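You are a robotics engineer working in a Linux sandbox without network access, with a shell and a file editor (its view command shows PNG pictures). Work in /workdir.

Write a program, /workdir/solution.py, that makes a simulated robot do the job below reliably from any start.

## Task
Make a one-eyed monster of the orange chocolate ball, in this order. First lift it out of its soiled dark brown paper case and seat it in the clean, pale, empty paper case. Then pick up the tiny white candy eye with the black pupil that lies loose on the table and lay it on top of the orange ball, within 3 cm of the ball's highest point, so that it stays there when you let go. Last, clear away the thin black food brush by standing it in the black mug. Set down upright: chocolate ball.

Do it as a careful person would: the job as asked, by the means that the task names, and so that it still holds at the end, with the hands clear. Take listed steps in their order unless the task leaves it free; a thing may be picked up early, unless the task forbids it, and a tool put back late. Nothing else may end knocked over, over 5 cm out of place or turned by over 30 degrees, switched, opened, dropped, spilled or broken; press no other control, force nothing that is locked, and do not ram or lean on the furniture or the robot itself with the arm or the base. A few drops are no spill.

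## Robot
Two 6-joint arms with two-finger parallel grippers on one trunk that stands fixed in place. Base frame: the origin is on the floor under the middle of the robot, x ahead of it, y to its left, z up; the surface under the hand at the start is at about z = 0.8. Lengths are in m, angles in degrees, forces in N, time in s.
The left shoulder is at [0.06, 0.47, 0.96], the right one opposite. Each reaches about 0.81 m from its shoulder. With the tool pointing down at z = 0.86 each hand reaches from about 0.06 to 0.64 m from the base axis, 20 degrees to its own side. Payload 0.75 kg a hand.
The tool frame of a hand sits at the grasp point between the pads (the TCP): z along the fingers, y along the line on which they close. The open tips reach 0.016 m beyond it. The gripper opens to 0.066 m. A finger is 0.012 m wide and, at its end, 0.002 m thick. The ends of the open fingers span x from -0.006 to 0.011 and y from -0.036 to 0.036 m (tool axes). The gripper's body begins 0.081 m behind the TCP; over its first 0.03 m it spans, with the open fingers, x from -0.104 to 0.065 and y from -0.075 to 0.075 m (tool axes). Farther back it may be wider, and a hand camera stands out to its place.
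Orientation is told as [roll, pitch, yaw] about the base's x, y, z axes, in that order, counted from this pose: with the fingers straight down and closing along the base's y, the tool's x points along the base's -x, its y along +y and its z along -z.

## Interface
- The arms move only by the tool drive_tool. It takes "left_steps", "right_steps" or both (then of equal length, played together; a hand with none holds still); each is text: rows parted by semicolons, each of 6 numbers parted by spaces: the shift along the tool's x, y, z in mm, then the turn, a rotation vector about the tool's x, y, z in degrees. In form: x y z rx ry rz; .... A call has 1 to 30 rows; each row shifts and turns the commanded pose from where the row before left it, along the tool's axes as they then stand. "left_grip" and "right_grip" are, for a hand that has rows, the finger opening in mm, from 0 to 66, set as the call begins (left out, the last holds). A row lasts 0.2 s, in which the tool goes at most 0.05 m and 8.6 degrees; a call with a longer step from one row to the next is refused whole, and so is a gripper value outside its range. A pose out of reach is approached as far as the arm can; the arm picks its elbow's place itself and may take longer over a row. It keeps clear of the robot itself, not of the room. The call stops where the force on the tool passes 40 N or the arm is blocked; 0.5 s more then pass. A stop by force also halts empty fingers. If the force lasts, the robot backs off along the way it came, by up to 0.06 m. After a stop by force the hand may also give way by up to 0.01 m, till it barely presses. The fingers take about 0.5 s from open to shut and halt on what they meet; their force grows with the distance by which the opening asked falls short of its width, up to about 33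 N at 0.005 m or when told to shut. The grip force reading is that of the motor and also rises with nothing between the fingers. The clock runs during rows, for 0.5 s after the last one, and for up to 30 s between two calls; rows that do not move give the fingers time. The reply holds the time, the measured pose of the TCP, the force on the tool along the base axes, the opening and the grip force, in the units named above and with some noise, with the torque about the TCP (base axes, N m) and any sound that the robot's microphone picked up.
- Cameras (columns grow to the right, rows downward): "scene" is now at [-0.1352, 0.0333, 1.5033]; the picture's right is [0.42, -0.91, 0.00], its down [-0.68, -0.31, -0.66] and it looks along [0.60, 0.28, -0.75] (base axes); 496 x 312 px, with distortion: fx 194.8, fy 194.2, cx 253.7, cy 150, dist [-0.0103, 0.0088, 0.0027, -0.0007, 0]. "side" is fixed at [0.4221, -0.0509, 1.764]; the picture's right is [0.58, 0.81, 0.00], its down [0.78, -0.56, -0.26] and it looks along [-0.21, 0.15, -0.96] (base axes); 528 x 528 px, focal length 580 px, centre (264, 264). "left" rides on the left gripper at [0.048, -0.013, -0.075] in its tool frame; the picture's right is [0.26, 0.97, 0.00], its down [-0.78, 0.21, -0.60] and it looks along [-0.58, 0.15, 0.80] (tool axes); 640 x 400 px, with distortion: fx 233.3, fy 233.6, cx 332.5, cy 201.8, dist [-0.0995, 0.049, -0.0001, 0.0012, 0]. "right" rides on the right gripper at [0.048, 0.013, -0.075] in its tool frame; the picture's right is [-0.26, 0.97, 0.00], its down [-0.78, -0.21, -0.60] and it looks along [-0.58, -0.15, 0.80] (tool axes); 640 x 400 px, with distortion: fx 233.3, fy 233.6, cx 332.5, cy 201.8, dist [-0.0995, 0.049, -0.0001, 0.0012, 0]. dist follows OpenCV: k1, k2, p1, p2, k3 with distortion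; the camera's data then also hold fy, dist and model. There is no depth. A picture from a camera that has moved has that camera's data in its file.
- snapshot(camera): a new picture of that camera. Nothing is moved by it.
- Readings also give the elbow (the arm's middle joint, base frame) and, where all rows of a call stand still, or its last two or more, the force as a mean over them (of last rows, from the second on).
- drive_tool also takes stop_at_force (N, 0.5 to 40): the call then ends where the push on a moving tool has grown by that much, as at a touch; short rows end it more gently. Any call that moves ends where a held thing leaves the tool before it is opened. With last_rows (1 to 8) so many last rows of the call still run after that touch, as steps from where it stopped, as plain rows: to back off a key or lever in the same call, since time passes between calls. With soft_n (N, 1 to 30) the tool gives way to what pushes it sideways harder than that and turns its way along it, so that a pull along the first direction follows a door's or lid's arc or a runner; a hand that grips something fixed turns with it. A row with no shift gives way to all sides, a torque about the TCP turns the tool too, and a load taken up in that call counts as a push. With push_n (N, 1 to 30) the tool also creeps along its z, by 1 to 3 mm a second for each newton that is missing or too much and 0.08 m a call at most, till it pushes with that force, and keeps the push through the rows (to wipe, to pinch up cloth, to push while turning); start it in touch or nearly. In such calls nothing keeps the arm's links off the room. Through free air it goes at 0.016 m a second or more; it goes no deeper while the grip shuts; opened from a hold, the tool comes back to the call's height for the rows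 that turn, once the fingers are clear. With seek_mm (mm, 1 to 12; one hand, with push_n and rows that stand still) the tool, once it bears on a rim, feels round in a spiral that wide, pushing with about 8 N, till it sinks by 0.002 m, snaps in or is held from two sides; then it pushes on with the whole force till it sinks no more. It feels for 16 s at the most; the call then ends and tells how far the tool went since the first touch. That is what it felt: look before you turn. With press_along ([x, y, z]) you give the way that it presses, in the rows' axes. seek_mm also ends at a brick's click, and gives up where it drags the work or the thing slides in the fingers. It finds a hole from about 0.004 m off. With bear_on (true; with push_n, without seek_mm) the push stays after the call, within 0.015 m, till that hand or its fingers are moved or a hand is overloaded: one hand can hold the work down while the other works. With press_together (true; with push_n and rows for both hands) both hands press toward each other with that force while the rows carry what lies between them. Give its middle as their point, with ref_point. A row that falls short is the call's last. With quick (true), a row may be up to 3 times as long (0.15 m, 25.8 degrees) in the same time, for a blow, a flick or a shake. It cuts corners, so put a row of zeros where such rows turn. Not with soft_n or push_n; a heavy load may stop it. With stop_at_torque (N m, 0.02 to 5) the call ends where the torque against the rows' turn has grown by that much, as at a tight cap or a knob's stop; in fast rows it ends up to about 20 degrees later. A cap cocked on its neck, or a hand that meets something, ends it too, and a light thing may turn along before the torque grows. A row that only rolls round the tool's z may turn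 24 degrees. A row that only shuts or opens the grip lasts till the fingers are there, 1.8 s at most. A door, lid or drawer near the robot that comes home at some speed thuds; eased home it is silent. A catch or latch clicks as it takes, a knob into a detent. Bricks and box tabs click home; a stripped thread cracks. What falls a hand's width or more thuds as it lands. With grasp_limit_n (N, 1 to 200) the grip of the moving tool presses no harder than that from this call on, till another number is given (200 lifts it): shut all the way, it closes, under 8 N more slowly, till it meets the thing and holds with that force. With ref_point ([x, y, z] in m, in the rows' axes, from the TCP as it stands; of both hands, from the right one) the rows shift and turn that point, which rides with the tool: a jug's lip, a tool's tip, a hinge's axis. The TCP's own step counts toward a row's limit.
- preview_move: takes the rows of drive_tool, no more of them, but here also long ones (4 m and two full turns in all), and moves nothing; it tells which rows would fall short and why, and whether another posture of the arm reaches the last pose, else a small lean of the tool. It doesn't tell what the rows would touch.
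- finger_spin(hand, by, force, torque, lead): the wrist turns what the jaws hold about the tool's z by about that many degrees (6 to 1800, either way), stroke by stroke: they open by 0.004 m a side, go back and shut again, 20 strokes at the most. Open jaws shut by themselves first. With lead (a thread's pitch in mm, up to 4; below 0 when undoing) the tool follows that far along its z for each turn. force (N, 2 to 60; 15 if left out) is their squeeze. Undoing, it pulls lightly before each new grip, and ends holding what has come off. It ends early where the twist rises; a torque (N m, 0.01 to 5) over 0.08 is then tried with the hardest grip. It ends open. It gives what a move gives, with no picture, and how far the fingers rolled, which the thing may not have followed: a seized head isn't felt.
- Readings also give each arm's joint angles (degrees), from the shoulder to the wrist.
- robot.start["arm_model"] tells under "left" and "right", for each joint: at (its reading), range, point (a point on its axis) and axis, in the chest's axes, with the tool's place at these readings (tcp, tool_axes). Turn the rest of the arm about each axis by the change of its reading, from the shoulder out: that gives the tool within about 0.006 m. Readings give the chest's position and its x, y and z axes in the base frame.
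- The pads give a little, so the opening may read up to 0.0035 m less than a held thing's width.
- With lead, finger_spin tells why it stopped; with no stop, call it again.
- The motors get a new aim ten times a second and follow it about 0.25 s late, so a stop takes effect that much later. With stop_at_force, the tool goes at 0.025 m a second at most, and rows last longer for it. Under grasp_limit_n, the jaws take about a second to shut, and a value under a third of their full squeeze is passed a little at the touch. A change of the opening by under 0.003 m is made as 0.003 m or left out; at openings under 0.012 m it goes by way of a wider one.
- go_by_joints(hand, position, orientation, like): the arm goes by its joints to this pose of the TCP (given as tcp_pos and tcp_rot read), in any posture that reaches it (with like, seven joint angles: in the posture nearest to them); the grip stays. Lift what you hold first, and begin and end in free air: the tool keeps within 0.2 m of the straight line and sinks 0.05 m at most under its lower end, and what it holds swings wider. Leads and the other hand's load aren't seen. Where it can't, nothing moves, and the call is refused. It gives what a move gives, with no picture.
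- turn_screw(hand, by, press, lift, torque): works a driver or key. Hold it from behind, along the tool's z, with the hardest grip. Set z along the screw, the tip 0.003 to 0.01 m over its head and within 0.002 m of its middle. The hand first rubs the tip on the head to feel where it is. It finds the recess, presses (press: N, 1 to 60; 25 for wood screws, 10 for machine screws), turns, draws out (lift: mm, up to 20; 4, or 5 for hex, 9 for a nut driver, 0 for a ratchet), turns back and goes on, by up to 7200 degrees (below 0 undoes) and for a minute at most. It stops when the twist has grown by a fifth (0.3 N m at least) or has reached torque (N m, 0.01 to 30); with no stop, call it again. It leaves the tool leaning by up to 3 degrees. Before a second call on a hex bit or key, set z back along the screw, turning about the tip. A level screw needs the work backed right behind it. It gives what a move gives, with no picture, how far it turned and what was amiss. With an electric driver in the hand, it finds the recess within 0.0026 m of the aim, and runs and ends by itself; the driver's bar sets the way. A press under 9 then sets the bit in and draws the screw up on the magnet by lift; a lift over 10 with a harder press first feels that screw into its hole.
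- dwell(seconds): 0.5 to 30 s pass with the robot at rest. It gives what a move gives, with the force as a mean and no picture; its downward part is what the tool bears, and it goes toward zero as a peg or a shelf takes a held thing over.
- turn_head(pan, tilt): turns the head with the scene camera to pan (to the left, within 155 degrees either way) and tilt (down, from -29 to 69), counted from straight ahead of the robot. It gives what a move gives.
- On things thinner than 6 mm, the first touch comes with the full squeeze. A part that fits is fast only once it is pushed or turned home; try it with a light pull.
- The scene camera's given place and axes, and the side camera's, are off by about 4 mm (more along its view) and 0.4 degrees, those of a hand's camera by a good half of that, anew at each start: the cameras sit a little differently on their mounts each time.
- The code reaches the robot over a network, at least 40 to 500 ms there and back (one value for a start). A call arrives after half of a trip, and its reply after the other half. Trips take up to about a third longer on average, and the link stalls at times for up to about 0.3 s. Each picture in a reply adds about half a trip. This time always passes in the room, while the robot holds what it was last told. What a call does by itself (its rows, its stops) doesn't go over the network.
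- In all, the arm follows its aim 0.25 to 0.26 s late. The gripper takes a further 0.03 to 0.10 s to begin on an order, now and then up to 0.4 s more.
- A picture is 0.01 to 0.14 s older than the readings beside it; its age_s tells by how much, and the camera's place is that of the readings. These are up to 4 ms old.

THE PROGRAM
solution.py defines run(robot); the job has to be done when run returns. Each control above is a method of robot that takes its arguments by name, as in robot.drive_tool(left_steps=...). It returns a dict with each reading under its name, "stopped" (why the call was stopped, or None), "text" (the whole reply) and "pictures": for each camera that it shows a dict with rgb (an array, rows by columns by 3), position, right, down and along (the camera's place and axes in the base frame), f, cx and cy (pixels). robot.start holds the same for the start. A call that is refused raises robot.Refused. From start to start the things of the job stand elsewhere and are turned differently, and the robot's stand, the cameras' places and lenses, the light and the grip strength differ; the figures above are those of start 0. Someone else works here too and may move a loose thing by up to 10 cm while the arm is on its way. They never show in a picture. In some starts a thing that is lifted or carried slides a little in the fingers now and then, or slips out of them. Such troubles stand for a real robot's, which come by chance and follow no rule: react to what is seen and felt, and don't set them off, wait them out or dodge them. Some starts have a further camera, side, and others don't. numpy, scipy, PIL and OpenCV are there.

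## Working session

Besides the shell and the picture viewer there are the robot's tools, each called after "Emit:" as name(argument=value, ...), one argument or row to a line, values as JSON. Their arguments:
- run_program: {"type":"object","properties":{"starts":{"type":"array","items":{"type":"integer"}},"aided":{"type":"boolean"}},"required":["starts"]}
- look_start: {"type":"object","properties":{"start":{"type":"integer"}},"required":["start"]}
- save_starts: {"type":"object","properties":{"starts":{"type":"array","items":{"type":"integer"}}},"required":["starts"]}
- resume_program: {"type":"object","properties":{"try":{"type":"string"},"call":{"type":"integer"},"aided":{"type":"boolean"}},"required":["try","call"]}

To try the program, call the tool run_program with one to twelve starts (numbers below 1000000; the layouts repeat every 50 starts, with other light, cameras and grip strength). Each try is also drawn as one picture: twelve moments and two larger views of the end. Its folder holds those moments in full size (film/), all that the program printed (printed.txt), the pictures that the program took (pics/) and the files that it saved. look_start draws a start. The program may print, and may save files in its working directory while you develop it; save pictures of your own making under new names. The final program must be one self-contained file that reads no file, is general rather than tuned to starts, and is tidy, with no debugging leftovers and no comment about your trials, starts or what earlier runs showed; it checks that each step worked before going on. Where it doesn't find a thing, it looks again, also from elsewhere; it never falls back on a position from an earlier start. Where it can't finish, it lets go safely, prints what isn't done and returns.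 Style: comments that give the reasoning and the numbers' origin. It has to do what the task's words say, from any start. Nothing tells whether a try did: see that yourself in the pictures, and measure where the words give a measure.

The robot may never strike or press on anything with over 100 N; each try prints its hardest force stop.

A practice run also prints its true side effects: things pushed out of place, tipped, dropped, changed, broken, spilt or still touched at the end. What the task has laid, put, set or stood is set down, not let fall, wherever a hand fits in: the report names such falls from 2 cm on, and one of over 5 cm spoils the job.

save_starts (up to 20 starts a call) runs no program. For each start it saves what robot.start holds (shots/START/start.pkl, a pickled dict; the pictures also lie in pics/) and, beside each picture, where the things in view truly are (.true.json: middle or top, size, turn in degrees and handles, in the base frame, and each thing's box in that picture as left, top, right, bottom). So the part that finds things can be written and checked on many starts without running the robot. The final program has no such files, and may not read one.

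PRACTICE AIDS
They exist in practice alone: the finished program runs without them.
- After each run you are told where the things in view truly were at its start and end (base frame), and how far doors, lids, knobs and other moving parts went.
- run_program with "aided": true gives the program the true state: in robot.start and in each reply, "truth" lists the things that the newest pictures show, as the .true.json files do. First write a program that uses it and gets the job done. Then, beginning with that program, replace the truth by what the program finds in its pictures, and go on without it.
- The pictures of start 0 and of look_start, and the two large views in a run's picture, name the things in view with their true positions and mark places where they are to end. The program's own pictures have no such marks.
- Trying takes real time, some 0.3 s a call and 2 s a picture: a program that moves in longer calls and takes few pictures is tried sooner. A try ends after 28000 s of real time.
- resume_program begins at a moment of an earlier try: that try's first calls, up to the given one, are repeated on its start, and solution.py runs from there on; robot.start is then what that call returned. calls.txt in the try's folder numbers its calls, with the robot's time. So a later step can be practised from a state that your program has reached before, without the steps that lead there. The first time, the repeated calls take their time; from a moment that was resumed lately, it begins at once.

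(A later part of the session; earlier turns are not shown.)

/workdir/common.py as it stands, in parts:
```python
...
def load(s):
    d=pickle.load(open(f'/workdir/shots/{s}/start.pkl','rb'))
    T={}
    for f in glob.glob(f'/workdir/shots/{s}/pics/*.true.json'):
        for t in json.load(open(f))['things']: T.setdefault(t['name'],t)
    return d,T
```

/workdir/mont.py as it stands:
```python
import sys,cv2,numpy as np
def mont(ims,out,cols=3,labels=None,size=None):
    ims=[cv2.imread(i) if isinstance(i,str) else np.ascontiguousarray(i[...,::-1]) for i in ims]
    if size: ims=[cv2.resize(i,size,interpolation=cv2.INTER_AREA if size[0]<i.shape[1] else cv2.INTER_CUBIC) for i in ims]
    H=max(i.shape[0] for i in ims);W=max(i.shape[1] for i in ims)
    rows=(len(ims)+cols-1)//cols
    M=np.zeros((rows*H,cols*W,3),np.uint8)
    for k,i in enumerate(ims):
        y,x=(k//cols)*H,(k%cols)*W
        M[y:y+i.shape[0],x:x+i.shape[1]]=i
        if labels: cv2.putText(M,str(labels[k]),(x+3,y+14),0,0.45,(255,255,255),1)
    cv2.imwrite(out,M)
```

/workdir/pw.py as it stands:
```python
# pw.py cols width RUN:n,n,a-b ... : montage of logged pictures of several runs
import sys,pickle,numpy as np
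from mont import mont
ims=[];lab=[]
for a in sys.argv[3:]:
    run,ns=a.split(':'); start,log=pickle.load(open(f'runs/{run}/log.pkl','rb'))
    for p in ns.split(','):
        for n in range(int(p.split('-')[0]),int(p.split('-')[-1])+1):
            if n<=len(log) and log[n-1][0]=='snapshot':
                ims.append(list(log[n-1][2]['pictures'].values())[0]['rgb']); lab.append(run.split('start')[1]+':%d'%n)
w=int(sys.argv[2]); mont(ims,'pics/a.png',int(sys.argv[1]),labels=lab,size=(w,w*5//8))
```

Emit:
run_program(
  starts=[113,114,115,116,117,118,119,120,121,122,123,124],
)

```text
start 113: the program ran to its end; ended at 263 s after 141 calls; force stops 0; side effects: none; picture: runs/035_start113/film.png
truly, at the start (base frame, m): chocolate bomb middle [0.48, -0.09, 0.833], turned -90.0 degrees; paper case middle [0.476, 0.03, 0.814], turned -179.0 degrees; candy eye middle [0.303, -0.085, 0.802], turned 169.0 degrees; food brush middle [0.334, 0.063, 0.803], turned -120.0 degrees; mug middle [0.467, 0.153, 0.847], turned 66.0 degrees; soiled paper case middle [0.48, -0.09, 0.814], turned -90.0 degrees
truly, at the end (base frame, m): chocolate bomb middle [0.476, 0.029, 0.833], turned -82.0 degrees; paper case middle [0.476, 0.03, 0.814], turned -179.0 degrees; candy eye middle [0.476, 0.028, 0.867], turned -171.0 degrees; food brush middle [0.464, 0.125, 0.869], turned -58.0 degrees; mug middle [0.467, 0.153, 0.847], turned 66.0 degrees; round piping nozzle middle [0.572, -0.394, 0.814], turned -4.0 degrees; round-tip piping bag middle [0.569, -0.488, 0.82]; soiled paper case middle [0.48, -0.09, 0.814], turned -90.0 degrees; grass piping nozzle middle [0.651, -0.394, 0.814], turned -177.0 degrees; candle remote middle [0.63, 0.57, 0.807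], turned -90.0 degrees
truly, parts that move: right table drawer slides from 0 (shut) to 360 (open) mm: 0 at the start, 0 to 0 on the way, 0 at the end; left table drawer slides from 0 (shut) to 360 (open) mm: 0 at the start, 0 to 0 on the way, 0 at the end; remote off button slides from 0 (shut) to 2 (open) mm: -0 at the start, -0 to -0 on the way, -0 at the end; remote on button slides from 0 (shut) to 2 (open) mm: -0 at the start, -0 to -0 on the way, -0 at the end; string lights switch slides from -12 (shut) to 0 (open) mm: -0 at the start, -0 to -0 on the way, -0 at the end
140 All done.

start 114: the program ran to its end; ended at 271 s after 123 calls; force stops 0; side effects: none; picture: runs/035_start114/film.png
truly, at the start (base frame, m): chocolate bomb middle [0.43, -0.14, 0.833], turned -90.0 degrees; paper case middle [0.409, 0.007, 0.814], turned -114.0 degrees; candy eye middle [0.293, -0.171, 0.802], turned 93.0 degrees; food brush middle [0.29, 0.135, 0.803], turned 25.0 degrees; mug middle [0.438, 0.169, 0.847], turned -83.0 degrees; soiled paper case middle [0.43, -0.14, 0.814], turned -90.0 degrees
truly, at the end (base frame, m): chocolate bomb middle [0.408, 0.007, 0.833], turned -78.0 degrees; paper case middle [0.409, 0.007, 0.814], turned -114.0 degrees; candy eye middle [0.409, 0.007, 0.867], turned 89.0 degrees; food brush middle [0.443, 0.169, 0.874], turned 113.0 degrees; mug middle [0.438, 0.169, 0.847], turned -83.0 degrees; round piping nozzle middle [0.522, -0.444, 0.814], turned -4.0 degrees; soiled paper case middle [0.43, -0.14, 0.814], turned -90.0 degrees; remote off button middle [0.566, 0.52, 0.815], slid to -0.0 (shut 0.0, open 0.002); round-tip piping bag middle [0.519, -0.538, 0.82]; candle remote middle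 [0.58, 0.52, 0.807], turned -90.0 degrees; grass piping nozzle middle [0.601, -0.444, 0.814], turned -177.0 degrees; sponge middle [0.545, 0.67, 0.816]; right table drawer middle [0.471, -0.32, 0.683], slid to 0.0 (shut 0.0, open 0.36); grass-tip piping bag middle [0.602, -0.538, 0.821]; left table drawer middle [0.471, 0.32, 0.683], slid to 0.0 (shut 0.0, open 0.36)
truly, parts that move: right table drawer slides from 0 (shut) to 360 (open) mm: 0 at the start, 0 to 0 on the way, 0 at the end; remote off button slides from 0 (shut) to 2 (open) mm: -0 at the start, -0 to -0 on the way, -0 at the end; left table drawer slides from 0 (shut) to 360 (open) mm: 0 at the start, 0 to 0 on the way, 0 at the end; remote on button slides from 0 (shut) to 2 (open) mm: -0 at the start, -0 to -0 on the way, -0 at the end; string lights switch slides from -12 (shut) to 0 (open) mm: -0 at the start, -0 to -0 on the way, -0 at the end
122 All done.

start 115: the program ran to its end; ended at 246 s after 133 calls; force stops 0; side effects: none; picture: runs/035_start115/film.png
truly, at the start (base frame, m): chocolate bomb middle [0.43, -0.04, 0.833], turned -90.0 degrees; paper case middle [0.436, 0.088, 0.814], turned 172.0 degrees; candy eye middle [0.344, 0.017, 0.802], turned -32.0 degrees; food brush middle [0.353, 0.149, 0.803], turned 100.0 degrees; mug middle [0.418, 0.361, 0.847], turned -73.0 degrees; soiled paper case middle [0.43, -0.04, 0.814], turned -90.0 degrees; skeleton hand ornament middle [0.648, 0.268, 0.821], turned -90.0 degrees; chocolate bomb with eyes middle [0.661, 0.103, 0.833], turned -90.0 degrees; paper case of the bomb with eyes middle [0.662, 0.1, 0.815], turned -70.0 degrees
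truly, at the end (base frame, m): chocolate bomb middle [0.433, 0.089, 0.833], turned -80.0 degrees; paper case middle [0.435, 0.088, 0.814], turned 172.0 degrees; candy eye middle [0.433, 0.087, 0.867], turned -19.0 degrees; food brush middle [0.416, 0.4, 0.875], turned -102.0 degrees; mug middle [0.418, 0.361, 0.847], turned -73.0 degrees; round piping nozzle middle [0.522, -0.344, 0.814], turned -4.0 degrees; round-tip piping bag middle [0.519, -0.438, 0.82]; grass piping nozzle middle [0.601, -0.344, 0.814], turned -177.0 degrees; grass-tip piping bag middle [0.602, -0.438, 0.821]; soiled paper case middle [0.43, -0.04, 0.814], turned -90.0 degrees; candle remote middle [0.58, 0.62, 0.807], turned -90.0 degrees; left table drawer middle [0.471, 0.42, 0.683], slid to 0.0 (shut 0.0, open 0.36); right table drawer middle [0.471, -0.22, 0.683], slid to 0.0 (shut 0.0, open 0.36)
truly, parts that move: right table drawer slides from 0 (shut) to 360 (open) mm: 0 at the start, 0 to 0 on the way, 0 at the end; left table drawer slides from 0 (shut) to 360 (open) mm: 0 at the start, 0 to 0 on the way, 0 at the end; remote on button slides from 0 (shut) to 2 (open) mm: -0 at the start, -0 to -0 on the way, -0 at the end; string lights switch slides from -12 (shut) to 0 (open) mm: -0 at the start, -0 to -0 on the way, -0 at the end; remote off button slides from 0 (shut) to 2 (open) mm: -0 at the start, -0 to -0 on the way, -0 at the end
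132 All done.

start 116: the program ran to its end; ended at 623 s after 283 calls; force stops 0; side effects: none; picture: runs/035_start116/film.png
truly, at the start (base frame, m): chocolate bomb middle [0.43, -0.04, 0.833], turned -90.0 degrees; paper case middle [0.415, 0.142, 0.814], turned -89.0 degrees; candy eye middle [0.32, -0.005, 0.802], turned -95.0 degrees; food brush middle [0.314, 0.122, 0.803], turned -64.0 degrees; mug middle [0.413, 0.336, 0.847], turned -56.0 degrees; soiled paper case middle [0.43, -0.04, 0.814], turned -90.0 degrees; skeleton hand ornament middle [0.648, 0.268, 0.821], turned -90.0 degrees
truly, at the end (base frame, m): chocolate bomb middle [0.437, 0.135, 0.833], turned -76.0 degrees; paper case middle [0.438, 0.133, 0.814], turned -87.0 degrees; candy eye middle [0.284, 0.195, 0.805], turned 118.0 degrees; food brush middle [0.314, 0.122, 0.803], turned -64.0 degrees; mug middle [0.413, 0.336, 0.847], turned -56.0 degrees; round piping nozzle middle [0.522, -0.344, 0.814], turned -4.0 degrees; round-tip piping bag middle [0.519, -0.438, 0.82]; grass piping nozzle middle [0.601, -0.344, 0.814], turned -177.0 degrees; grass-tip piping bag middle [0.602, -0.438, 0.821]; soiled paper case middle [0.44, -0.069, 0.814], turned -90.0 degrees; candle remote middle [0.58, 0.62, 0.807], turned -90.0 degrees; left table drawer middle [0.471, 0.42, 0.683], slid to 0.0 (shut 0.0, open 0.36); right table drawer middle [0.471, -0.22, 0.683], slid to 0.0 (shut 0.0, open 0.36)
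truly, parts that move: right table drawer slides from 0 (shut) to 360 (open) mm: 0 at the start, 0 to 0 on the way, 0 at the end; left table drawer slides from 0 (shut) to 360 (open) mm: 0 at the start, 0 to 0 on the way, 0 at the end; remote on button slides from 0 (shut) to 2 (open) mm: -0 at the start, -0 to -0 on the way, -0 at the end; string lights switch slides from -12 (shut) to 0 (open) mm: -0 at the start, -0 to -0 on the way, -0 at the end; remote off button slides from 0 (shut) to 2 (open) mm: -0 at the start, -0 to -0 on the way, -0 at the end
137 Trouble: the eye may have stood on its edge
158 Trouble: the eye may have stood on its edge
279 Giving up: the eye is nowhere to be seen
282 Not done: laying the eye on the ball; standing the brush in the mug

start 117: the program ran to its end; ended at 280 s after 136 calls; force stops 0; side effects: none; picture: runs/035_start117/film.png
truly, at the start (base frame, m): chocolate bomb middle [0.43, -0.14, 0.833], turned -90.0 degrees; paper case middle [0.42, 0.016, 0.814], turned -109.0 degrees; candy eye middle [0.275, -0.122, 0.802], turned -118.0 degrees; food brush middle [0.273, 0.024, 0.803], turned 94.0 degrees; mug middle [0.382, 0.179, 0.847], turned 129.0 degrees; soiled paper case middle [0.43, -0.14, 0.814], turned -90.0 degrees; round piping nozzle middle [0.522, -0.444, 0.814], turned -4.0 degrees; short flameless candle middle [0.698, -0.238, 0.875], turned -50.0 degrees; right table drawer middle [0.471, -0.32, 0.683], slid to 0.0 (shut 0.0, open 0.36); grass piping nozzle middle [0.601, -0.444, 0.814], turned -177.0 degrees; left eye of the bomb middle [0.655, 0.01, 0.866], turned -79.0 degrees; round-tip piping bag middle [0.519, -0.538, 0.82]
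truly, at the end (base frame, m): chocolate bomb middle [0.416, 0.015, 0.833], turned -78.0 degrees; paper case middle [0.42, 0.016, 0.814], turned -109.0 degrees; candy eye middle [0.415, 0.016, 0.867], turned -124.0 degrees; food brush middle [0.38, 0.149, 0.875], turned 50.0 degrees; mug middle [0.382, 0.179, 0.847], turned 129.0 degrees; round piping nozzle middle [0.522, -0.444, 0.814], turned -4.0 degrees; soiled paper case middle [0.43, -0.14, 0.814], turned -90.0 degrees; round-tip piping bag middle [0.519, -0.538, 0.82]; candle remote middle [0.58, 0.52, 0.807], turned -90.0 degrees; grass piping nozzle middle [0.601, -0.444, 0.814], turned -177.0 degrees; sponge middle [0.545, 0.67, 0.816]; right table drawer middle [0.471, -0.32, 0.683], slid to 0.0 (shut 0.0, open 0.36); grass-tip piping bag middle [0.602, -0.538, 0.821]; left table drawer middle [0.471, 0.32, 0.683], slid to 0.0 (shut 0.0, open 0.36)
truly, parts that move: right table drawer slides from 0 (shut) to 360 (open) mm: 0 at the start, 0 to 0 on the way, 0 at the end; remote off button slides from 0 (shut) to 2 (open) mm: -0 at the start, -0 to -0 on the way, -0 at the end; remote on button slides from 0 (shut) to 2 (open) mm: -0 at the start, -0 to -0 on the way, -0 at the end; left table drawer slides from 0 (shut) to 360 (open) mm: 0 at the start, 0 to 0 on the way, 0 at the end; dial turns from 0 (shut) to 355 (open) degrees: 0 at the start, 0 to 0 on the way, 0 at the end; string lights switch slides from -12 (shut) to 0 (open) mm: -0 at the start, -0 to -0 on the way, -0 at the end
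135 All done.

start 118: the program ran to its end; ended at 543 s after 257 calls; force stops 0; side effects: none; picture: runs/035_start118/film.png
truly, at the start (base frame, m): chocolate bomb middle [0.43, -0.14, 0.833], turned -90.0 degrees; paper case middle [0.391, 0.015, 0.814], turned 22.0 degrees; candy eye middle [0.342, -0.075, 0.802], turned -46.0 degrees; food brush middle [0.306, 0.136, 0.803], turned -137.0 degrees; mug middle [0.435, 0.216, 0.847], turned 87.0 degrees; soiled paper case middle [0.43, -0.14, 0.814], turned -90.0 degrees
truly, at the end (base frame, m): chocolate bomb middle [0.407, 0.029, 0.833], turned -82.0 degrees; paper case middle [0.406, 0.031, 0.814], turned 15.0 degrees; candy eye middle [0.405, 0.029, 0.867], turned 23.0 degrees; food brush middle [0.441, 0.209, 0.869], turned 66.0 degrees; mug middle [0.435, 0.216, 0.847], turned 87.0 degrees; round piping nozzle middle [0.522, -0.444, 0.814], turned -4.0 degrees; soiled paper case middle [0.43, -0.14, 0.814], turned -90.0 degrees; round-tip piping bag middle [0.519, -0.538, 0.82]; candle remote middle [0.58, 0.52, 0.807], turned -90.0 degrees; grass piping nozzle middle [0.601, -0.444, 0.814], turned -177.0 degrees; sponge middle [0.545, 0.67, 0.816]; right table drawer middle [0.471, -0.32, 0.683], slid to 0.0 (shut 0.0, open 0.36); grass-tip piping bag middle [0.602, -0.538, 0.821]; left table drawer middle [0.471, 0.32, 0.683], slid to 0.0 (shut 0.0, open 0.36)
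truly, parts that move: right table drawer slides from 0 (shut) to 360 (open) mm: 0 at the start, 0 to 0 on the way, 0 at the end; left table drawer slides from 0 (shut) to 360 (open) mm: 0 at the start, 0 to 0 on the way, 0 at the end; remote off button slides from 0 (shut) to 2 (open) mm: -0 at the start, -0 to -0 on the way, -0 at the end; remote on button slides from 0 (shut) to 2 (open) mm: -0 at the start, -0 to -0 on the way, -0 at the end; dial turns from 0 (shut) to 355 (open) degrees: 0 at the start, 0 to 0 on the way, 0 at the end; string lights switch slides from -12 (shut) to 0 (open) mm: -0 at the start, -0 to -0 on the way, -0 at the end
 82 Trouble: the right arm was stopped: stopped in row 9 (right hand): the held thing left the tool; the commanded pose is now the measured one
256 All done.

start 119: the program ran to its end; ended at 270 s after 127 calls; force stops 0; side effects: none; picture: runs/035_start119/film.png
truly, at the start (base frame, m): chocolate bomb middle [0.43, -0.09, 0.833], turned -90.0 degrees; paper case middle [0.42, 0.07, 0.814], turned 166.0 degrees; candy eye middle [0.312, -0.129, 0.802], turned -104.0 degrees; food brush middle [0.351, 0.138, 0.803], turned 92.0 degrees; mug middle [0.368, 0.29, 0.847], turned -167.0 degrees; soiled paper case middle [0.43, -0.09, 0.814], turned -90.0 degrees; left eye of the bomb middle [0.655, 0.06, 0.866], turned -79.0 degrees; right eye of the bomb middle [0.663, 0.043, 0.866], turned -116.0 degrees; skeleton hand ornament middle [0.648, 0.218, 0.821], turned -90.0 degrees
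truly, at the end (base frame, m): chocolate bomb middle [0.422, 0.067, 0.833], turned -80.0 degrees; paper case middle [0.42, 0.07, 0.814], turned 166.0 degrees; candy eye middle [0.422, 0.065, 0.867], turned -101.0 degrees; food brush middle [0.394, 0.313, 0.875], turned -120.0 degrees; mug middle [0.368, 0.29, 0.847], turned -167.0 degrees; round piping nozzle middle [0.522, -0.394, 0.814], turned -4.0 degrees; round-tip piping bag middle [0.519, -0.488, 0.82]; soiled paper case middle [0.43, -0.09, 0.814], turned -90.0 degrees; grass piping nozzle middle [0.601, -0.394, 0.814], turned -177.0 degrees; candle remote middle [0.58, 0.57, 0.807], turned -90.0 degrees; grass-tip piping bag middle [0.602, -0.488, 0.821]; right table drawer middle [0.471, -0.27, 0.683], slid to 0.0 (shut 0.0, open 0.36); left table drawer middle [0.471, 0.37, 0.683], slid to 0.0 (shut 0.0, open 0.36); sponge middle [0.545, 0.72, 0.816]
truly, parts that move: right table drawer slides from 0 (shut) to 360 (open) mm: 0 at the start, 0 to 0 on the way, 0 at the end; left table drawer slides from 0 (shut) to 360 (open) mm: 0 at the start, 0 to 0 on the way, 0 at the end; remote off button slides from 0 (shut) to 2 (open) mm: -0 at the start, -0 to -0 on the way, -0 at the end; remote on button slides from 0 (shut) to 2 (open) mm: -0 at the start, -0 to -0 on the way, -0 at the end; string lights switch slides from -12 (shut) to 0 (open) mm: -0 at the start, -0 to -0 on the way, -0 at the end
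126 All done.

start 120: the program ran to its end; ended at 270 s after 131 calls; force stops 0; side effects: none; picture: runs/035_start120/film.png
truly, at the start (base frame, m): chocolate bomb middle [0.43, -0.14, 0.833], turned -90.0 degrees; paper case middle [0.404, 0.008, 0.814], turned 87.0 degrees; candy eye middle [0.246, -0.134, 0.802], turned -100.0 degrees; food brush middle [0.326, 0.054, 0.803], turned -95.0 degrees; mug middle [0.341, 0.227, 0.847], turned -171.0 degrees; soiled paper case middle [0.43, -0.14, 0.814], turned -90.0 degrees; right eye of the bomb middle [0.663, -0.007, 0.866], turned -116.0 degrees; left eye of the bomb middle [0.655, 0.01, 0.866], turned -79.0 degrees; short flameless candle middle [0.698, -0.238, 0.875], turned -50.0 degrees; round piping nozzle middle [0.522, -0.444, 0.814], turned -4.0 degrees
truly, at the end (base frame, m): chocolate bomb middle [0.401, 0.006, 0.833], turned -76.0 degrees; paper case middle [0.404, 0.008, 0.814], turned 88.0 degrees; candy eye middle [0.4, 0.007, 0.867], turned -108.0 degrees; food brush middle [0.37, 0.249, 0.876], turned -121.0 degrees; mug middle [0.341, 0.227, 0.847], turned -171.0 degrees; round piping nozzle middle [0.522, -0.444, 0.814], turned -4.0 degrees; soiled paper case middle [0.43, -0.14, 0.814], turned -90.0 degrees; round-tip piping bag middle [0.519, -0.538, 0.82]; candle remote middle [0.58, 0.52, 0.807], turned -90.0 degrees; grass piping nozzle middle [0.601, -0.444, 0.814], turned -177.0 degrees; sponge middle [0.545, 0.67, 0.816]; right table drawer middle [0.471, -0.32, 0.683], slid to 0.0 (shut 0.0, open 0.36); grass-tip piping bag middle [0.602, -0.538, 0.821]; left table drawer middle [0.471, 0.32, 0.683], slid to 0.0 (shut 0.0, open 0.36); short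 flameless candle middle [0.698, -0.238, 0.875], turned -50.0 degrees
truly, parts that move: right table drawer slides from 0 (shut) to 360 (open) mm: 0 at the start, 0 to 0 on the way, 0 at the end; left table drawer slides from 0 (shut) to 360 (open) mm: 0 at the start, 0 to 0 on the way, 0 at the end; remote off button slides from 0 (shut) to 2 (open) mm: -0 at the start, -0 to -0 on the way, -0 at the end; remote on button slides from 0 (shut) to 2 (open) mm: -0 at the start, -0 to -0 on the way, -0 at the end; dial turns from 0 (shut) to 355 (open) degrees: 0 at the start, 0 to 0 on the way, 0 at the end; string lights switch slides from -12 (shut) to 0 (open) mm: -0 at the start, -0 to -0 on the way, -0 at the end
130 All done.

start 121: the program ran to its end; ended at 253 s after 135 calls; force stops 0; side effects: none; picture: runs/035_start121/film.png
truly, at the start (base frame, m): chocolate bomb middle [0.43, -0.04, 0.833], turned -90.0 degrees; paper case middle [0.318, 0.079, 0.814], turned 171.0 degrees; candy eye middle [0.236, -0.033, 0.802], turned 178.0 degrees; food brush middle [0.285, 0.17, 0.803], turned -160.0 degrees; mug middle [0.341, 0.322, 0.847], turned 107.0 degrees; soiled paper case middle [0.43, -0.04, 0.814], turned -90.0 degrees; left eye of the bomb middle [0.655, 0.11, 0.866], turned -79.0 degrees; skeleton hand ornament middle [0.648, 0.268, 0.821], turned -90.0 degrees; chocolate bomb with eyes middle [0.661, 0.103, 0.833], turned -90.0 degrees; paper case of the bomb with eyes middle [0.662, 0.1, 0.815], turned -70.0 degrees
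truly, at the end (base frame, m): chocolate bomb middle [0.317, 0.076, 0.833], turned -75.0 degrees; paper case middle [0.318, 0.079, 0.814], turned 171.0 degrees; candy eye middle [0.317, 0.076, 0.867], turned -166.0 degrees; food brush middle [0.348, 0.317, 0.869], turned 84.0 degrees; mug middle [0.341, 0.322, 0.847], turned 107.0 degrees; round piping nozzle middle [0.522, -0.344, 0.814], turned -4.0 degrees; round-tip piping bag middle [0.519, -0.438, 0.82]; grass piping nozzle middle [0.601, -0.344, 0.814], turned -177.0 degrees; grass-tip piping bag middle [0.602, -0.438, 0.821]; candle remote middle [0.58, 0.62, 0.807], turned -90.0 degrees; left table drawer middle [0.471, 0.42, 0.683], slid to 0.0 (shut 0.0, open 0.36); soiled paper case middle [0.43, -0.04, 0.814], turned -90.0 degrees; right table drawer middle [0.471, -0.22, 0.683], slid to 0.0 (shut 0.0, open 0.36)
truly, parts that move: right table drawer slides from 0 (shut) to 360 (open) mm: 0 at the start, 0 to 0 on the way, 0 at the end; remote off button slides from 0 (shut) to 2 (open) mm: -0 at the start, -0 to -0 on the way, -0 at the end; left table drawer slides from 0 (shut) to 360 (open) mm: 0 at the start, 0 to 0 on the way, 0 at the end; remote on button slides from 0 (shut) to 2 (open) mm: -0 at the start, -0 to -0 on the way, -0 at the end
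 91 Trouble: the brush has moved
134 All done.

start 122: the program ran to its end; ended at 250 s after 136 calls; force stops 0; side effects: none; picture: runs/035_start122/film.png
truly, at the start (base frame, m): chocolate bomb middle [0.48, -0.09, 0.833], turned -90.0 degrees; paper case middle [0.454, 0.053, 0.814], turned 156.0 degrees; candy eye middle [0.36, -0.115, 0.802], turned -141.0 degrees; food brush middle [0.351, 0.034, 0.803], turned 84.0 degrees; mug middle [0.447, 0.206, 0.847], turned 93.0 degrees; soiled paper case middle [0.48, -0.09, 0.814], turned -90.0 degrees; round-tip piping bag middle [0.569, -0.488, 0.82]; teaspoon middle [0.63, -0.67, 0.807], turned 0.0 degrees
truly, at the end (base frame, m): chocolate bomb middle [0.453, 0.052, 0.833], turned -79.0 degrees; paper case middle [0.454, 0.053, 0.814], turned 156.0 degrees; candy eye middle [0.453, 0.056, 0.867], turned -135.0 degrees; food brush middle [0.44, 0.169, 0.874], turned 72.0 degrees; mug middle [0.447, 0.206, 0.847], turned 93.0 degrees; round piping nozzle middle [0.572, -0.394, 0.814], turned -4.0 degrees; round-tip piping bag middle [0.569, -0.488, 0.82]; soiled paper case middle [0.48, -0.09, 0.814], turned -90.0 degrees; grass piping nozzle middle [0.651, -0.394, 0.814], turned -177.0 degrees; candle remote middle [0.63, 0.57, 0.807], turned -90.0 degrees; grass-tip piping bag middle [0.652, -0.488, 0.821]; left table drawer middle [0.521, 0.37, 0.683], slid to 0.0 (shut 0.0, open 0.36); right table drawer middle [0.521, -0.27, 0.683], slid to 0.0 (shut 0.0, open 0.36)
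truly, parts that move: right table drawer slides from 0 (shut) to 360 (open) mm: 0 at the start, 0 to 0 on the way, 0 at the end; left table drawer slides from 0 (shut) to 360 (open) mm: 0 at the start, 0 to 0 on the way, 0 at the end; remote on button slides from 0 (shut) to 2 (open) mm: -0 at the start, -0 to -0 on the way, -0 at the end; remote off button slides from 0 (shut) to 2 (open) mm: -0 at the start, -0 to -0 on the way, -0 at the end; string lights switch slides from -12 (shut) to 0 (open) mm: -0 at the start, -0 to -0 on the way, -0 at the end
135 All done.

start 123: the program ran to its end; ended at 261 s after 129 calls; force stops 0; side effects: none; picture: runs/035_start123/film.png
truly, at the start (base frame, m): chocolate bomb middle [0.48, -0.04, 0.833], turned -90.0 degrees; paper case middle [0.49, 0.082, 0.814], turned 10.0 degrees; candy eye middle [0.405, -0.106, 0.802], turned 117.0 degrees; food brush middle [0.364, 0.17, 0.803], turned -17.0 degrees; mug middle [0.445, 0.294, 0.847], turned 96.0 degrees; soiled paper case middle [0.48, -0.04, 0.814], turned -90.0 degrees; teaspoon middle [0.63, -0.62, 0.807], turned 0.0 degrees; round-tip piping bag middle [0.569, -0.438, 0.82]
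truly, at the end (base frame, m): chocolate bomb middle [0.493, 0.083, 0.833], turned -81.0 degrees; paper case middle [0.491, 0.082, 0.814], turned 10.0 degrees; candy eye middle [0.494, 0.082, 0.867], turned 136.0 degrees; food brush middle [0.454, 0.295, 0.874], turned -104.0 degrees; mug middle [0.445, 0.294, 0.847], turned 96.0 degrees; round piping nozzle middle [0.572, -0.344, 0.814], turned -4.0 degrees; round-tip piping bag middle [0.569, -0.438, 0.82]; grass piping nozzle middle [0.651, -0.344, 0.814], turned -177.0 degrees; grass-tip piping bag middle [0.652, -0.438, 0.821]; soiled paper case middle [0.48, -0.04, 0.814], turned -90.0 degrees; left table drawer middle [0.521, 0.42, 0.683], slid to 0.0 (shut 0.0, open 0.36); candle remote middle [0.63, 0.62, 0.807], turned -90.0 degrees
truly, parts that move: left table drawer slides from 0 (shut) to 360 (open) mm: 0 at the start, 0 to 0 on the way, 0 at the end; right table drawer slides from 0 (shut) to 360 (open) mm: 0 at the start, 0 to 0 on the way, 0 at the end; remote off button slides from 0 (shut) to 2 (open) mm: -0 at the start, -0 to -0 on the way, -0 at the end; remote on button slides from 0 (shut) to 2 (open) mm: -0 at the start, -0 to -0 on the way, -0 at the end
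128 All done.

start 124: the program ran to its end; ended at 224 s after 126 calls; force stops 0; side effects: none; picture: runs/035_start124/film.png
truly, at the start (base frame, m): chocolate bomb middle [0.43, -0.04, 0.833], turned -90.0 degrees; paper case middle [0.413, 0.13, 0.814], turned 15.0 degrees; candy eye middle [0.313, 0.015, 0.802], turned 116.0 degrees; food brush middle [0.284, 0.166, 0.803], turned 117.0 degrees; mug middle [0.396, 0.358, 0.847], turned 56.0 degrees; soiled paper case middle [0.43, -0.04, 0.814], turned -90.0 degrees; left eye of the bomb middle [0.655, 0.11, 0.866], turned -79.0 degrees; right eye of the bomb middle [0.663, 0.094, 0.866], turned -116.0 degrees; skeleton hand ornament middle [0.648, 0.268, 0.821], turned -90.0 degrees; chocolate bomb with eyes middle [0.661, 0.103, 0.833], turned -90.0 degrees; paper case of the bomb with eyes middle [0.662, 0.1, 0.815], turned -70.0 degrees
truly, at the end (base frame, m): chocolate bomb middle [0.414, 0.129, 0.833], turned -80.0 degrees; paper case middle [0.413, 0.13, 0.814], turned 14.0 degrees; candy eye middle [0.412, 0.128, 0.867], turned 132.0 degrees; food brush middle [0.402, 0.331, 0.875], turned 140.0 degrees; mug middle [0.396, 0.358, 0.847], turned 56.0 degrees; round piping nozzle middle [0.522, -0.344, 0.814], turned -4.0 degrees; round-tip piping bag middle [0.519, -0.438, 0.82]; grass piping nozzle middle [0.601, -0.344, 0.814], turned -177.0 degrees; grass-tip piping bag middle [0.602, -0.438, 0.821]; candle remote middle [0.58, 0.62, 0.807], turned -90.0 degrees; left table drawer middle [0.471, 0.42, 0.683], slid to 0.0 (shut 0.0, open 0.36); soiled paper case middle [0.43, -0.04, 0.814], turned -90.0 degrees; right table drawer middle [0.471, -0.22, 0.683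], slid to 0.0 (shut 0.0, open 0.36)
truly, parts that move: right table drawer slides from 0 (shut) to 360 (open) mm: 0 at the start, 0 to 0 on the way, 0 at the end; left table drawer slides from 0 (shut) to 360 (open) mm: 0 at the start, 0 to 0 on the way, 0 at the end; remote on button slides from 0 (shut) to 2 (open) mm: -0 at the start, -0 to -0 on the way, -0 at the end; remote off button slides from 0 (shut) to 2 (open) mm: -0 at the start, -0 to -0 on the way, -0 at the end
125 All done.
```

```bash
cd /workdir; sed -n '/plan eye/,$p' runs/035_start116/out.txt | cut -c1-200 | grep -v "mug contrast\|sight mug\|blots \[\]\|sight ball" | sed 's/np.float64//g; s/array//g; s/\([0-9]\.[0-9][0-9]\)[0-9]*/\1/g' | head -70 | cut -c1-150
```

```text
 60 # plan eye left 10.0 0.89 10 0
 68 # sight eye [([ 0.46, -0.58,  0.  ])]
 71 # sight eye [([ 0.37, -0.39, -0.  ])]
 75 # touch [0.12 0.23 1.55] 0.0
 76 # touch [ 0.66 -0.41  1.34] 1.79
 77 # touch [ 1.37 -1.02  1.24] 3.68
 79 # eye miss [ 2.39 -0.78 -0.42] 801.23 [(0.43), (0.37)]
 81 # grip eye 0.00 11.5
 81 # low route 12
 85 # touch [-1.21 -0.12  1.28] 0.0
 86 # touch [-1.82 -0.2   0.5 ] 0.49
 86 # over ball [-1.82 -0.2   0.5 ] False
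 90 # eye on ball 0.03 [-10.8   -5.99  33.82]
 92 # eye on ball 0.02 [-2.95  2.95 35.76]
 94 # eye on ball 0.02 [ -2.85 -15.64  32.3 ]
115 # blots [((0.19), ([299.49, 182.44]))]
125 # blots [((0.15), ([299.35, 183.01]))]
127 # blots [((0.31), ([299.98, 182.33]))]
137 Trouble: the eye may have stood on its edge
142 # blots [((0.27), ([297.46, 199.66]))]
144 # blots [((0.25), ([297.07, 198.99]))]
150 # blots [((0.36), ([297.99, 199.16]))]
158 Trouble: the eye may have stood on its edge
212 # search eye [np.float32(0.27), ([617., 117., 804.])]
272 # search eye [np.float32(0.19), ([ 548.2, -132.6,  804. ])]
279 Giving up: the eye is nowhere to be seen
282 Not done: laying the eye on the ball; standing the brush in the mug
```

```bash
cd /workdir; python - <<'E'
import pickle,numpy as np
s,l=pickle.load(open('/workdir/runs/035_start116/log.pkl','rb'))
for k in list(range(79,90))+list(range(128,137))+list(range(150,158)):
    n,kw,r=l[k-1]
    if n=='snapshot': print(k,kw['camera']); continue
    sd='left' if 'left_steps' in kw else 'right'
    print(k,sd[0],kw.get(sd+'_grip',''),r[sd+'_opening'],r[sd+'_finger_force'],np.round(1000*np.array(r[sd+'_tcp_pos'])).astype(int),r[sd+'_tcp_rot'])
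E
timeout 100 python pw.py 3 426 035_start116:78,84,90,127,150,163; python - <<'E'
import pickle
s,l=pickle.load(open('/workdir/runs/035_start116/log.pkl','rb'))
print([(k+1,c[1]['camera'][0]) for k,c in enumerate(l) if c[0]=='snapshot' and 158<k<200])
E
```

```text
79 left
80 l 0 0.0095 11.2 [324 -13 818] [0.9, -11.2, -62.1]
81 l  0.0095 11.5 [324 -13 818] [0.9, -11.1, -62.1]
82 l  0.0095 11.5 [422 139 889] [0.9, -10.8, -43.6]
83 left
84 l  0.0095 11.1 [419 140 889] [0.8, -10.8, -43.3]
85 l  0.0095 11.3 [416 138 886] [1.1, -10.8, -43.3]
86 l  0.0095 11.2 [416 138 886] [1.1, -10.7, -43.3]
87 l 24 0.0244 0.0 [416 138 885] [1.2, -10.7, -43.3]
88 l  0.0244 0.0 [416 138 929] [1.1, -10.8, -43.3]
89 l  0.0244 0.1 [426 146 955] [1.1, -10.9, -43.3]
128 l  0.0244 0.1 [302 180 930] [-0.3, -11.1, 9.2]
129 l 24 0.0244 0.0 [302 180 930] [-0.3, -11.2, 9.2]
130 l  0.0244 0.1 [301 178 836] [-0.4, -10.9, 9.0]
131 l  0.0244 0.0 [302 177 835] [-0.6, -11.0, 8.8]
132 l  0.0244 0.0 [300 179 834] [-0.4, -10.9, 8.9]
133 l  0.0244 0.0 [299 178 821] [-0.3, -10.6, 8.1]
134 l  0.0244 0.1 [299 179 823] [-0.4, -10.7, 8.3]
135 l  0.0244 0.1 [295 201 821] [-0.4, -10.5, 8.8]
136 l  0.0244 0.0 [298 197 834] [-0.3, -10.9, 8.8]
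150 left
151 l  0.0244 0.1 [298 198 930] [1.3, -10.3, -79.7]
152 l 24 0.0244 0.1 [298 199 929] [1.3, -10.2, -79.7]
153 l  0.0244 0.1 [298 197 835] [1.2, -10.2, -80.0]
154 l  0.0244 0.1 [298 199 821] [1.1, -9.9, -79.8]
155 l  0.0244 0.0 [298 197 822] [1.0, -10.3, -79.8]
156 l  0.0244 0.0 [275 192 822] [1.1, -10.4, -79.8]
157 l  0.0244 0.1 [281 194 832] [1.0, -10.3, -79.2]
[(163, 'l'), (165, 'l'), (167, 'l'), (170, 'l'), (172, 'l'), (174, 'l'), (176, 'l'), (178, 'l'), (180, 'l'), (182, 'l'), (184, 'l'), (186, 'l'), (188, 'l'), (190, 'l'), (192, 'l'), (194, 'l'), (196, 'l'), (198, 'l'), (200, 'l')]
```

View /workdir/pics/a.png

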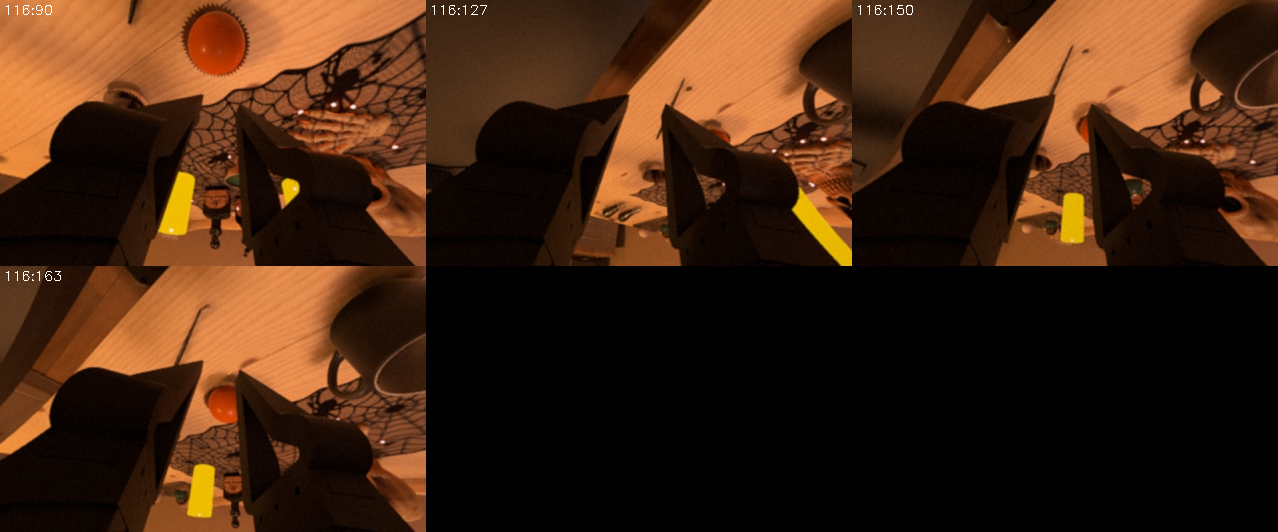

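```bash
cd /workdir; grep -c "stood on its edge" runs/*/out.txt | grep -v ":0" | tr '\n' ' '; echo; for f in $(grep -l "stood on its edge" runs/*/out.txt); do echo $f $(tail -1 $f | cut -c1-60); done; timeout 250 python t75.py 026 2>&1 | tail -12 | cut -c1-170; cat t75.py | head -30; timeout 60 python - <<'E'
import pickle,cv2,numpy as np
s,l=pickle.load(open('/workdir/runs/035_start116/log.pkl','rb'))
ims=[]
for k in (79,83):
    p=l[k-1][2]['pictures']['left']['rgb'][100:220,250:410]
    ims.append(cv2.resize(p[...,::-1],None,fx=3,fy=3,interpolation=cv2.INTER_CUBIC))
cv2.imwrite('pics/a.png',np.hstack(ims))
E
```

```text
runs/019_start9/out.txt:6 runs/020_start2/out.txt:2 runs/021_start6/out.txt:2 runs/030_start13/out.txt:5 runs/035_start116/out.txt:2 
runs/019_start9/out.txt 533 Not done: place_eye
runs/020_start2/out.txt 518 Not done: place_eye
runs/021_start6/out.txt 334 # brush in mug 0.41694742
runs/030_start13/out.txt 295 All done.
runs/035_start116/out.txt 282 Not done: laying the eye on the ball; standing the brush
43 releases
026_13 112 off 2 gap 4.9 tilt 1 w 9.5 F 11 lean 18 moved 104 False
026_73 149 off 3 gap 1.9 tilt 2 w 8.7 F 11 lean 26 moved 54 False
028_55 94 off 4 gap 3.0 tilt 8 w 9.6 F 14 lean 13 moved 117 False
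030_31 91 off 1 gap -0.2 tilt 5 w 9.0 F 8 lean 29 moved 123 False
030_51 123 off 76 gap 47.5 tilt 0 w 8.5 F 0 lean 19 moved 0 False
ok: gap [0 0 1 1 1 1 1 1 1 1 1 1 1 1 1 1 1 1 1 1 1 2 2 2 2 2 2 2 2 2 2 2 2 2 3 3 4
 4]
w [ 8.6  8.7  8.7  8.7  8.7  8.8  8.8  8.9  9.   9.   9.   9.   9.   9.1
  9.1  9.1  9.1  9.2  9.2  9.2  9.2  9.2  9.2  9.3  9.3  9.4  9.5  9.6
  9.6  9.7  9.7  9.7  9.8  9.8  9.9  9.9  9.9 10. ]
import pickle,glob,numpy as np,re,sys,os
C=pickle.load(open('rel.pkl','rb')) if os.path.exists('rel.pkl') else {}
for d in sorted(glob.glob('runs/0*_start*')):
    if d in C or int(d[5:8])<15 or not os.path.exists(d+'/log.pkl'): continue
    start,log=pickle.load(open(d+'/log.pkl','rb')); C[d]=[]; T={}; prev=None
    for n,(name,kw,r) in enumerate(log):
        if not isinstance(r,dict): continue
        old=dict(T); T.update({t['name']:t for t in r.get('truth',[]) if t['centre'][0]<0.62})
        s='left' if 'left_steps' in kw else 'right'
        if kw.get(s+'_grip')==24 and prev and 0.007<prev[s+'_opening']<0.012 and prev[s+'_tcp_pos'][2]>0.86 and 'candy eye' in old:
            e0,b=np.array(old['candy eye']['centre']),np.array(old['chocolate bomb']['centre'])
            T2=dict(T)
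            for j in (1,2):
                if n+j<len(log) and isinstance(log[n+j][2],dict): T2.update({t['name']:t for t in log[n+j][2].get('truth',[]) if t['centre'][0]<0.62})
            e1=np.array(T2['candy eye']['centre'])
            C[d].append((n+1,1000*np.linalg.norm((e0-b)[:2]),1000*(np.linalg.norm(e0-b)-0.0342),old['candy eye']['tilt'],1000*prev[s+'_opening'],prev[s+'_finger_force'],-prev[s+'_tcp_rot'][1],1000*np.linalg.norm(e1-e0),e1[2]>0.86))
        if 'left_opening' in r: prev=r
pickle.dump(C,open('rel.pkl','wb'))
R=[(d[5:].replace('start',''),)+x for d,v in C.items() for x in v if int(d[5:8])>=int(sys.argv[1])]
print(len(R),'releases')
for r in R:
    if not r[-1] or r[-2]>6: print('%s %d off %.0f gap %.1f tilt %d w %.1f F %.0f lean %.0f moved %.0f %s'%r)
A=np.array([r[2:] for r in R if r[-1]],float)
print('ok: gap',np.sort(A[:,1]).round().astype(int)); print('w',np.sort(A[:,3]).round(1))
```

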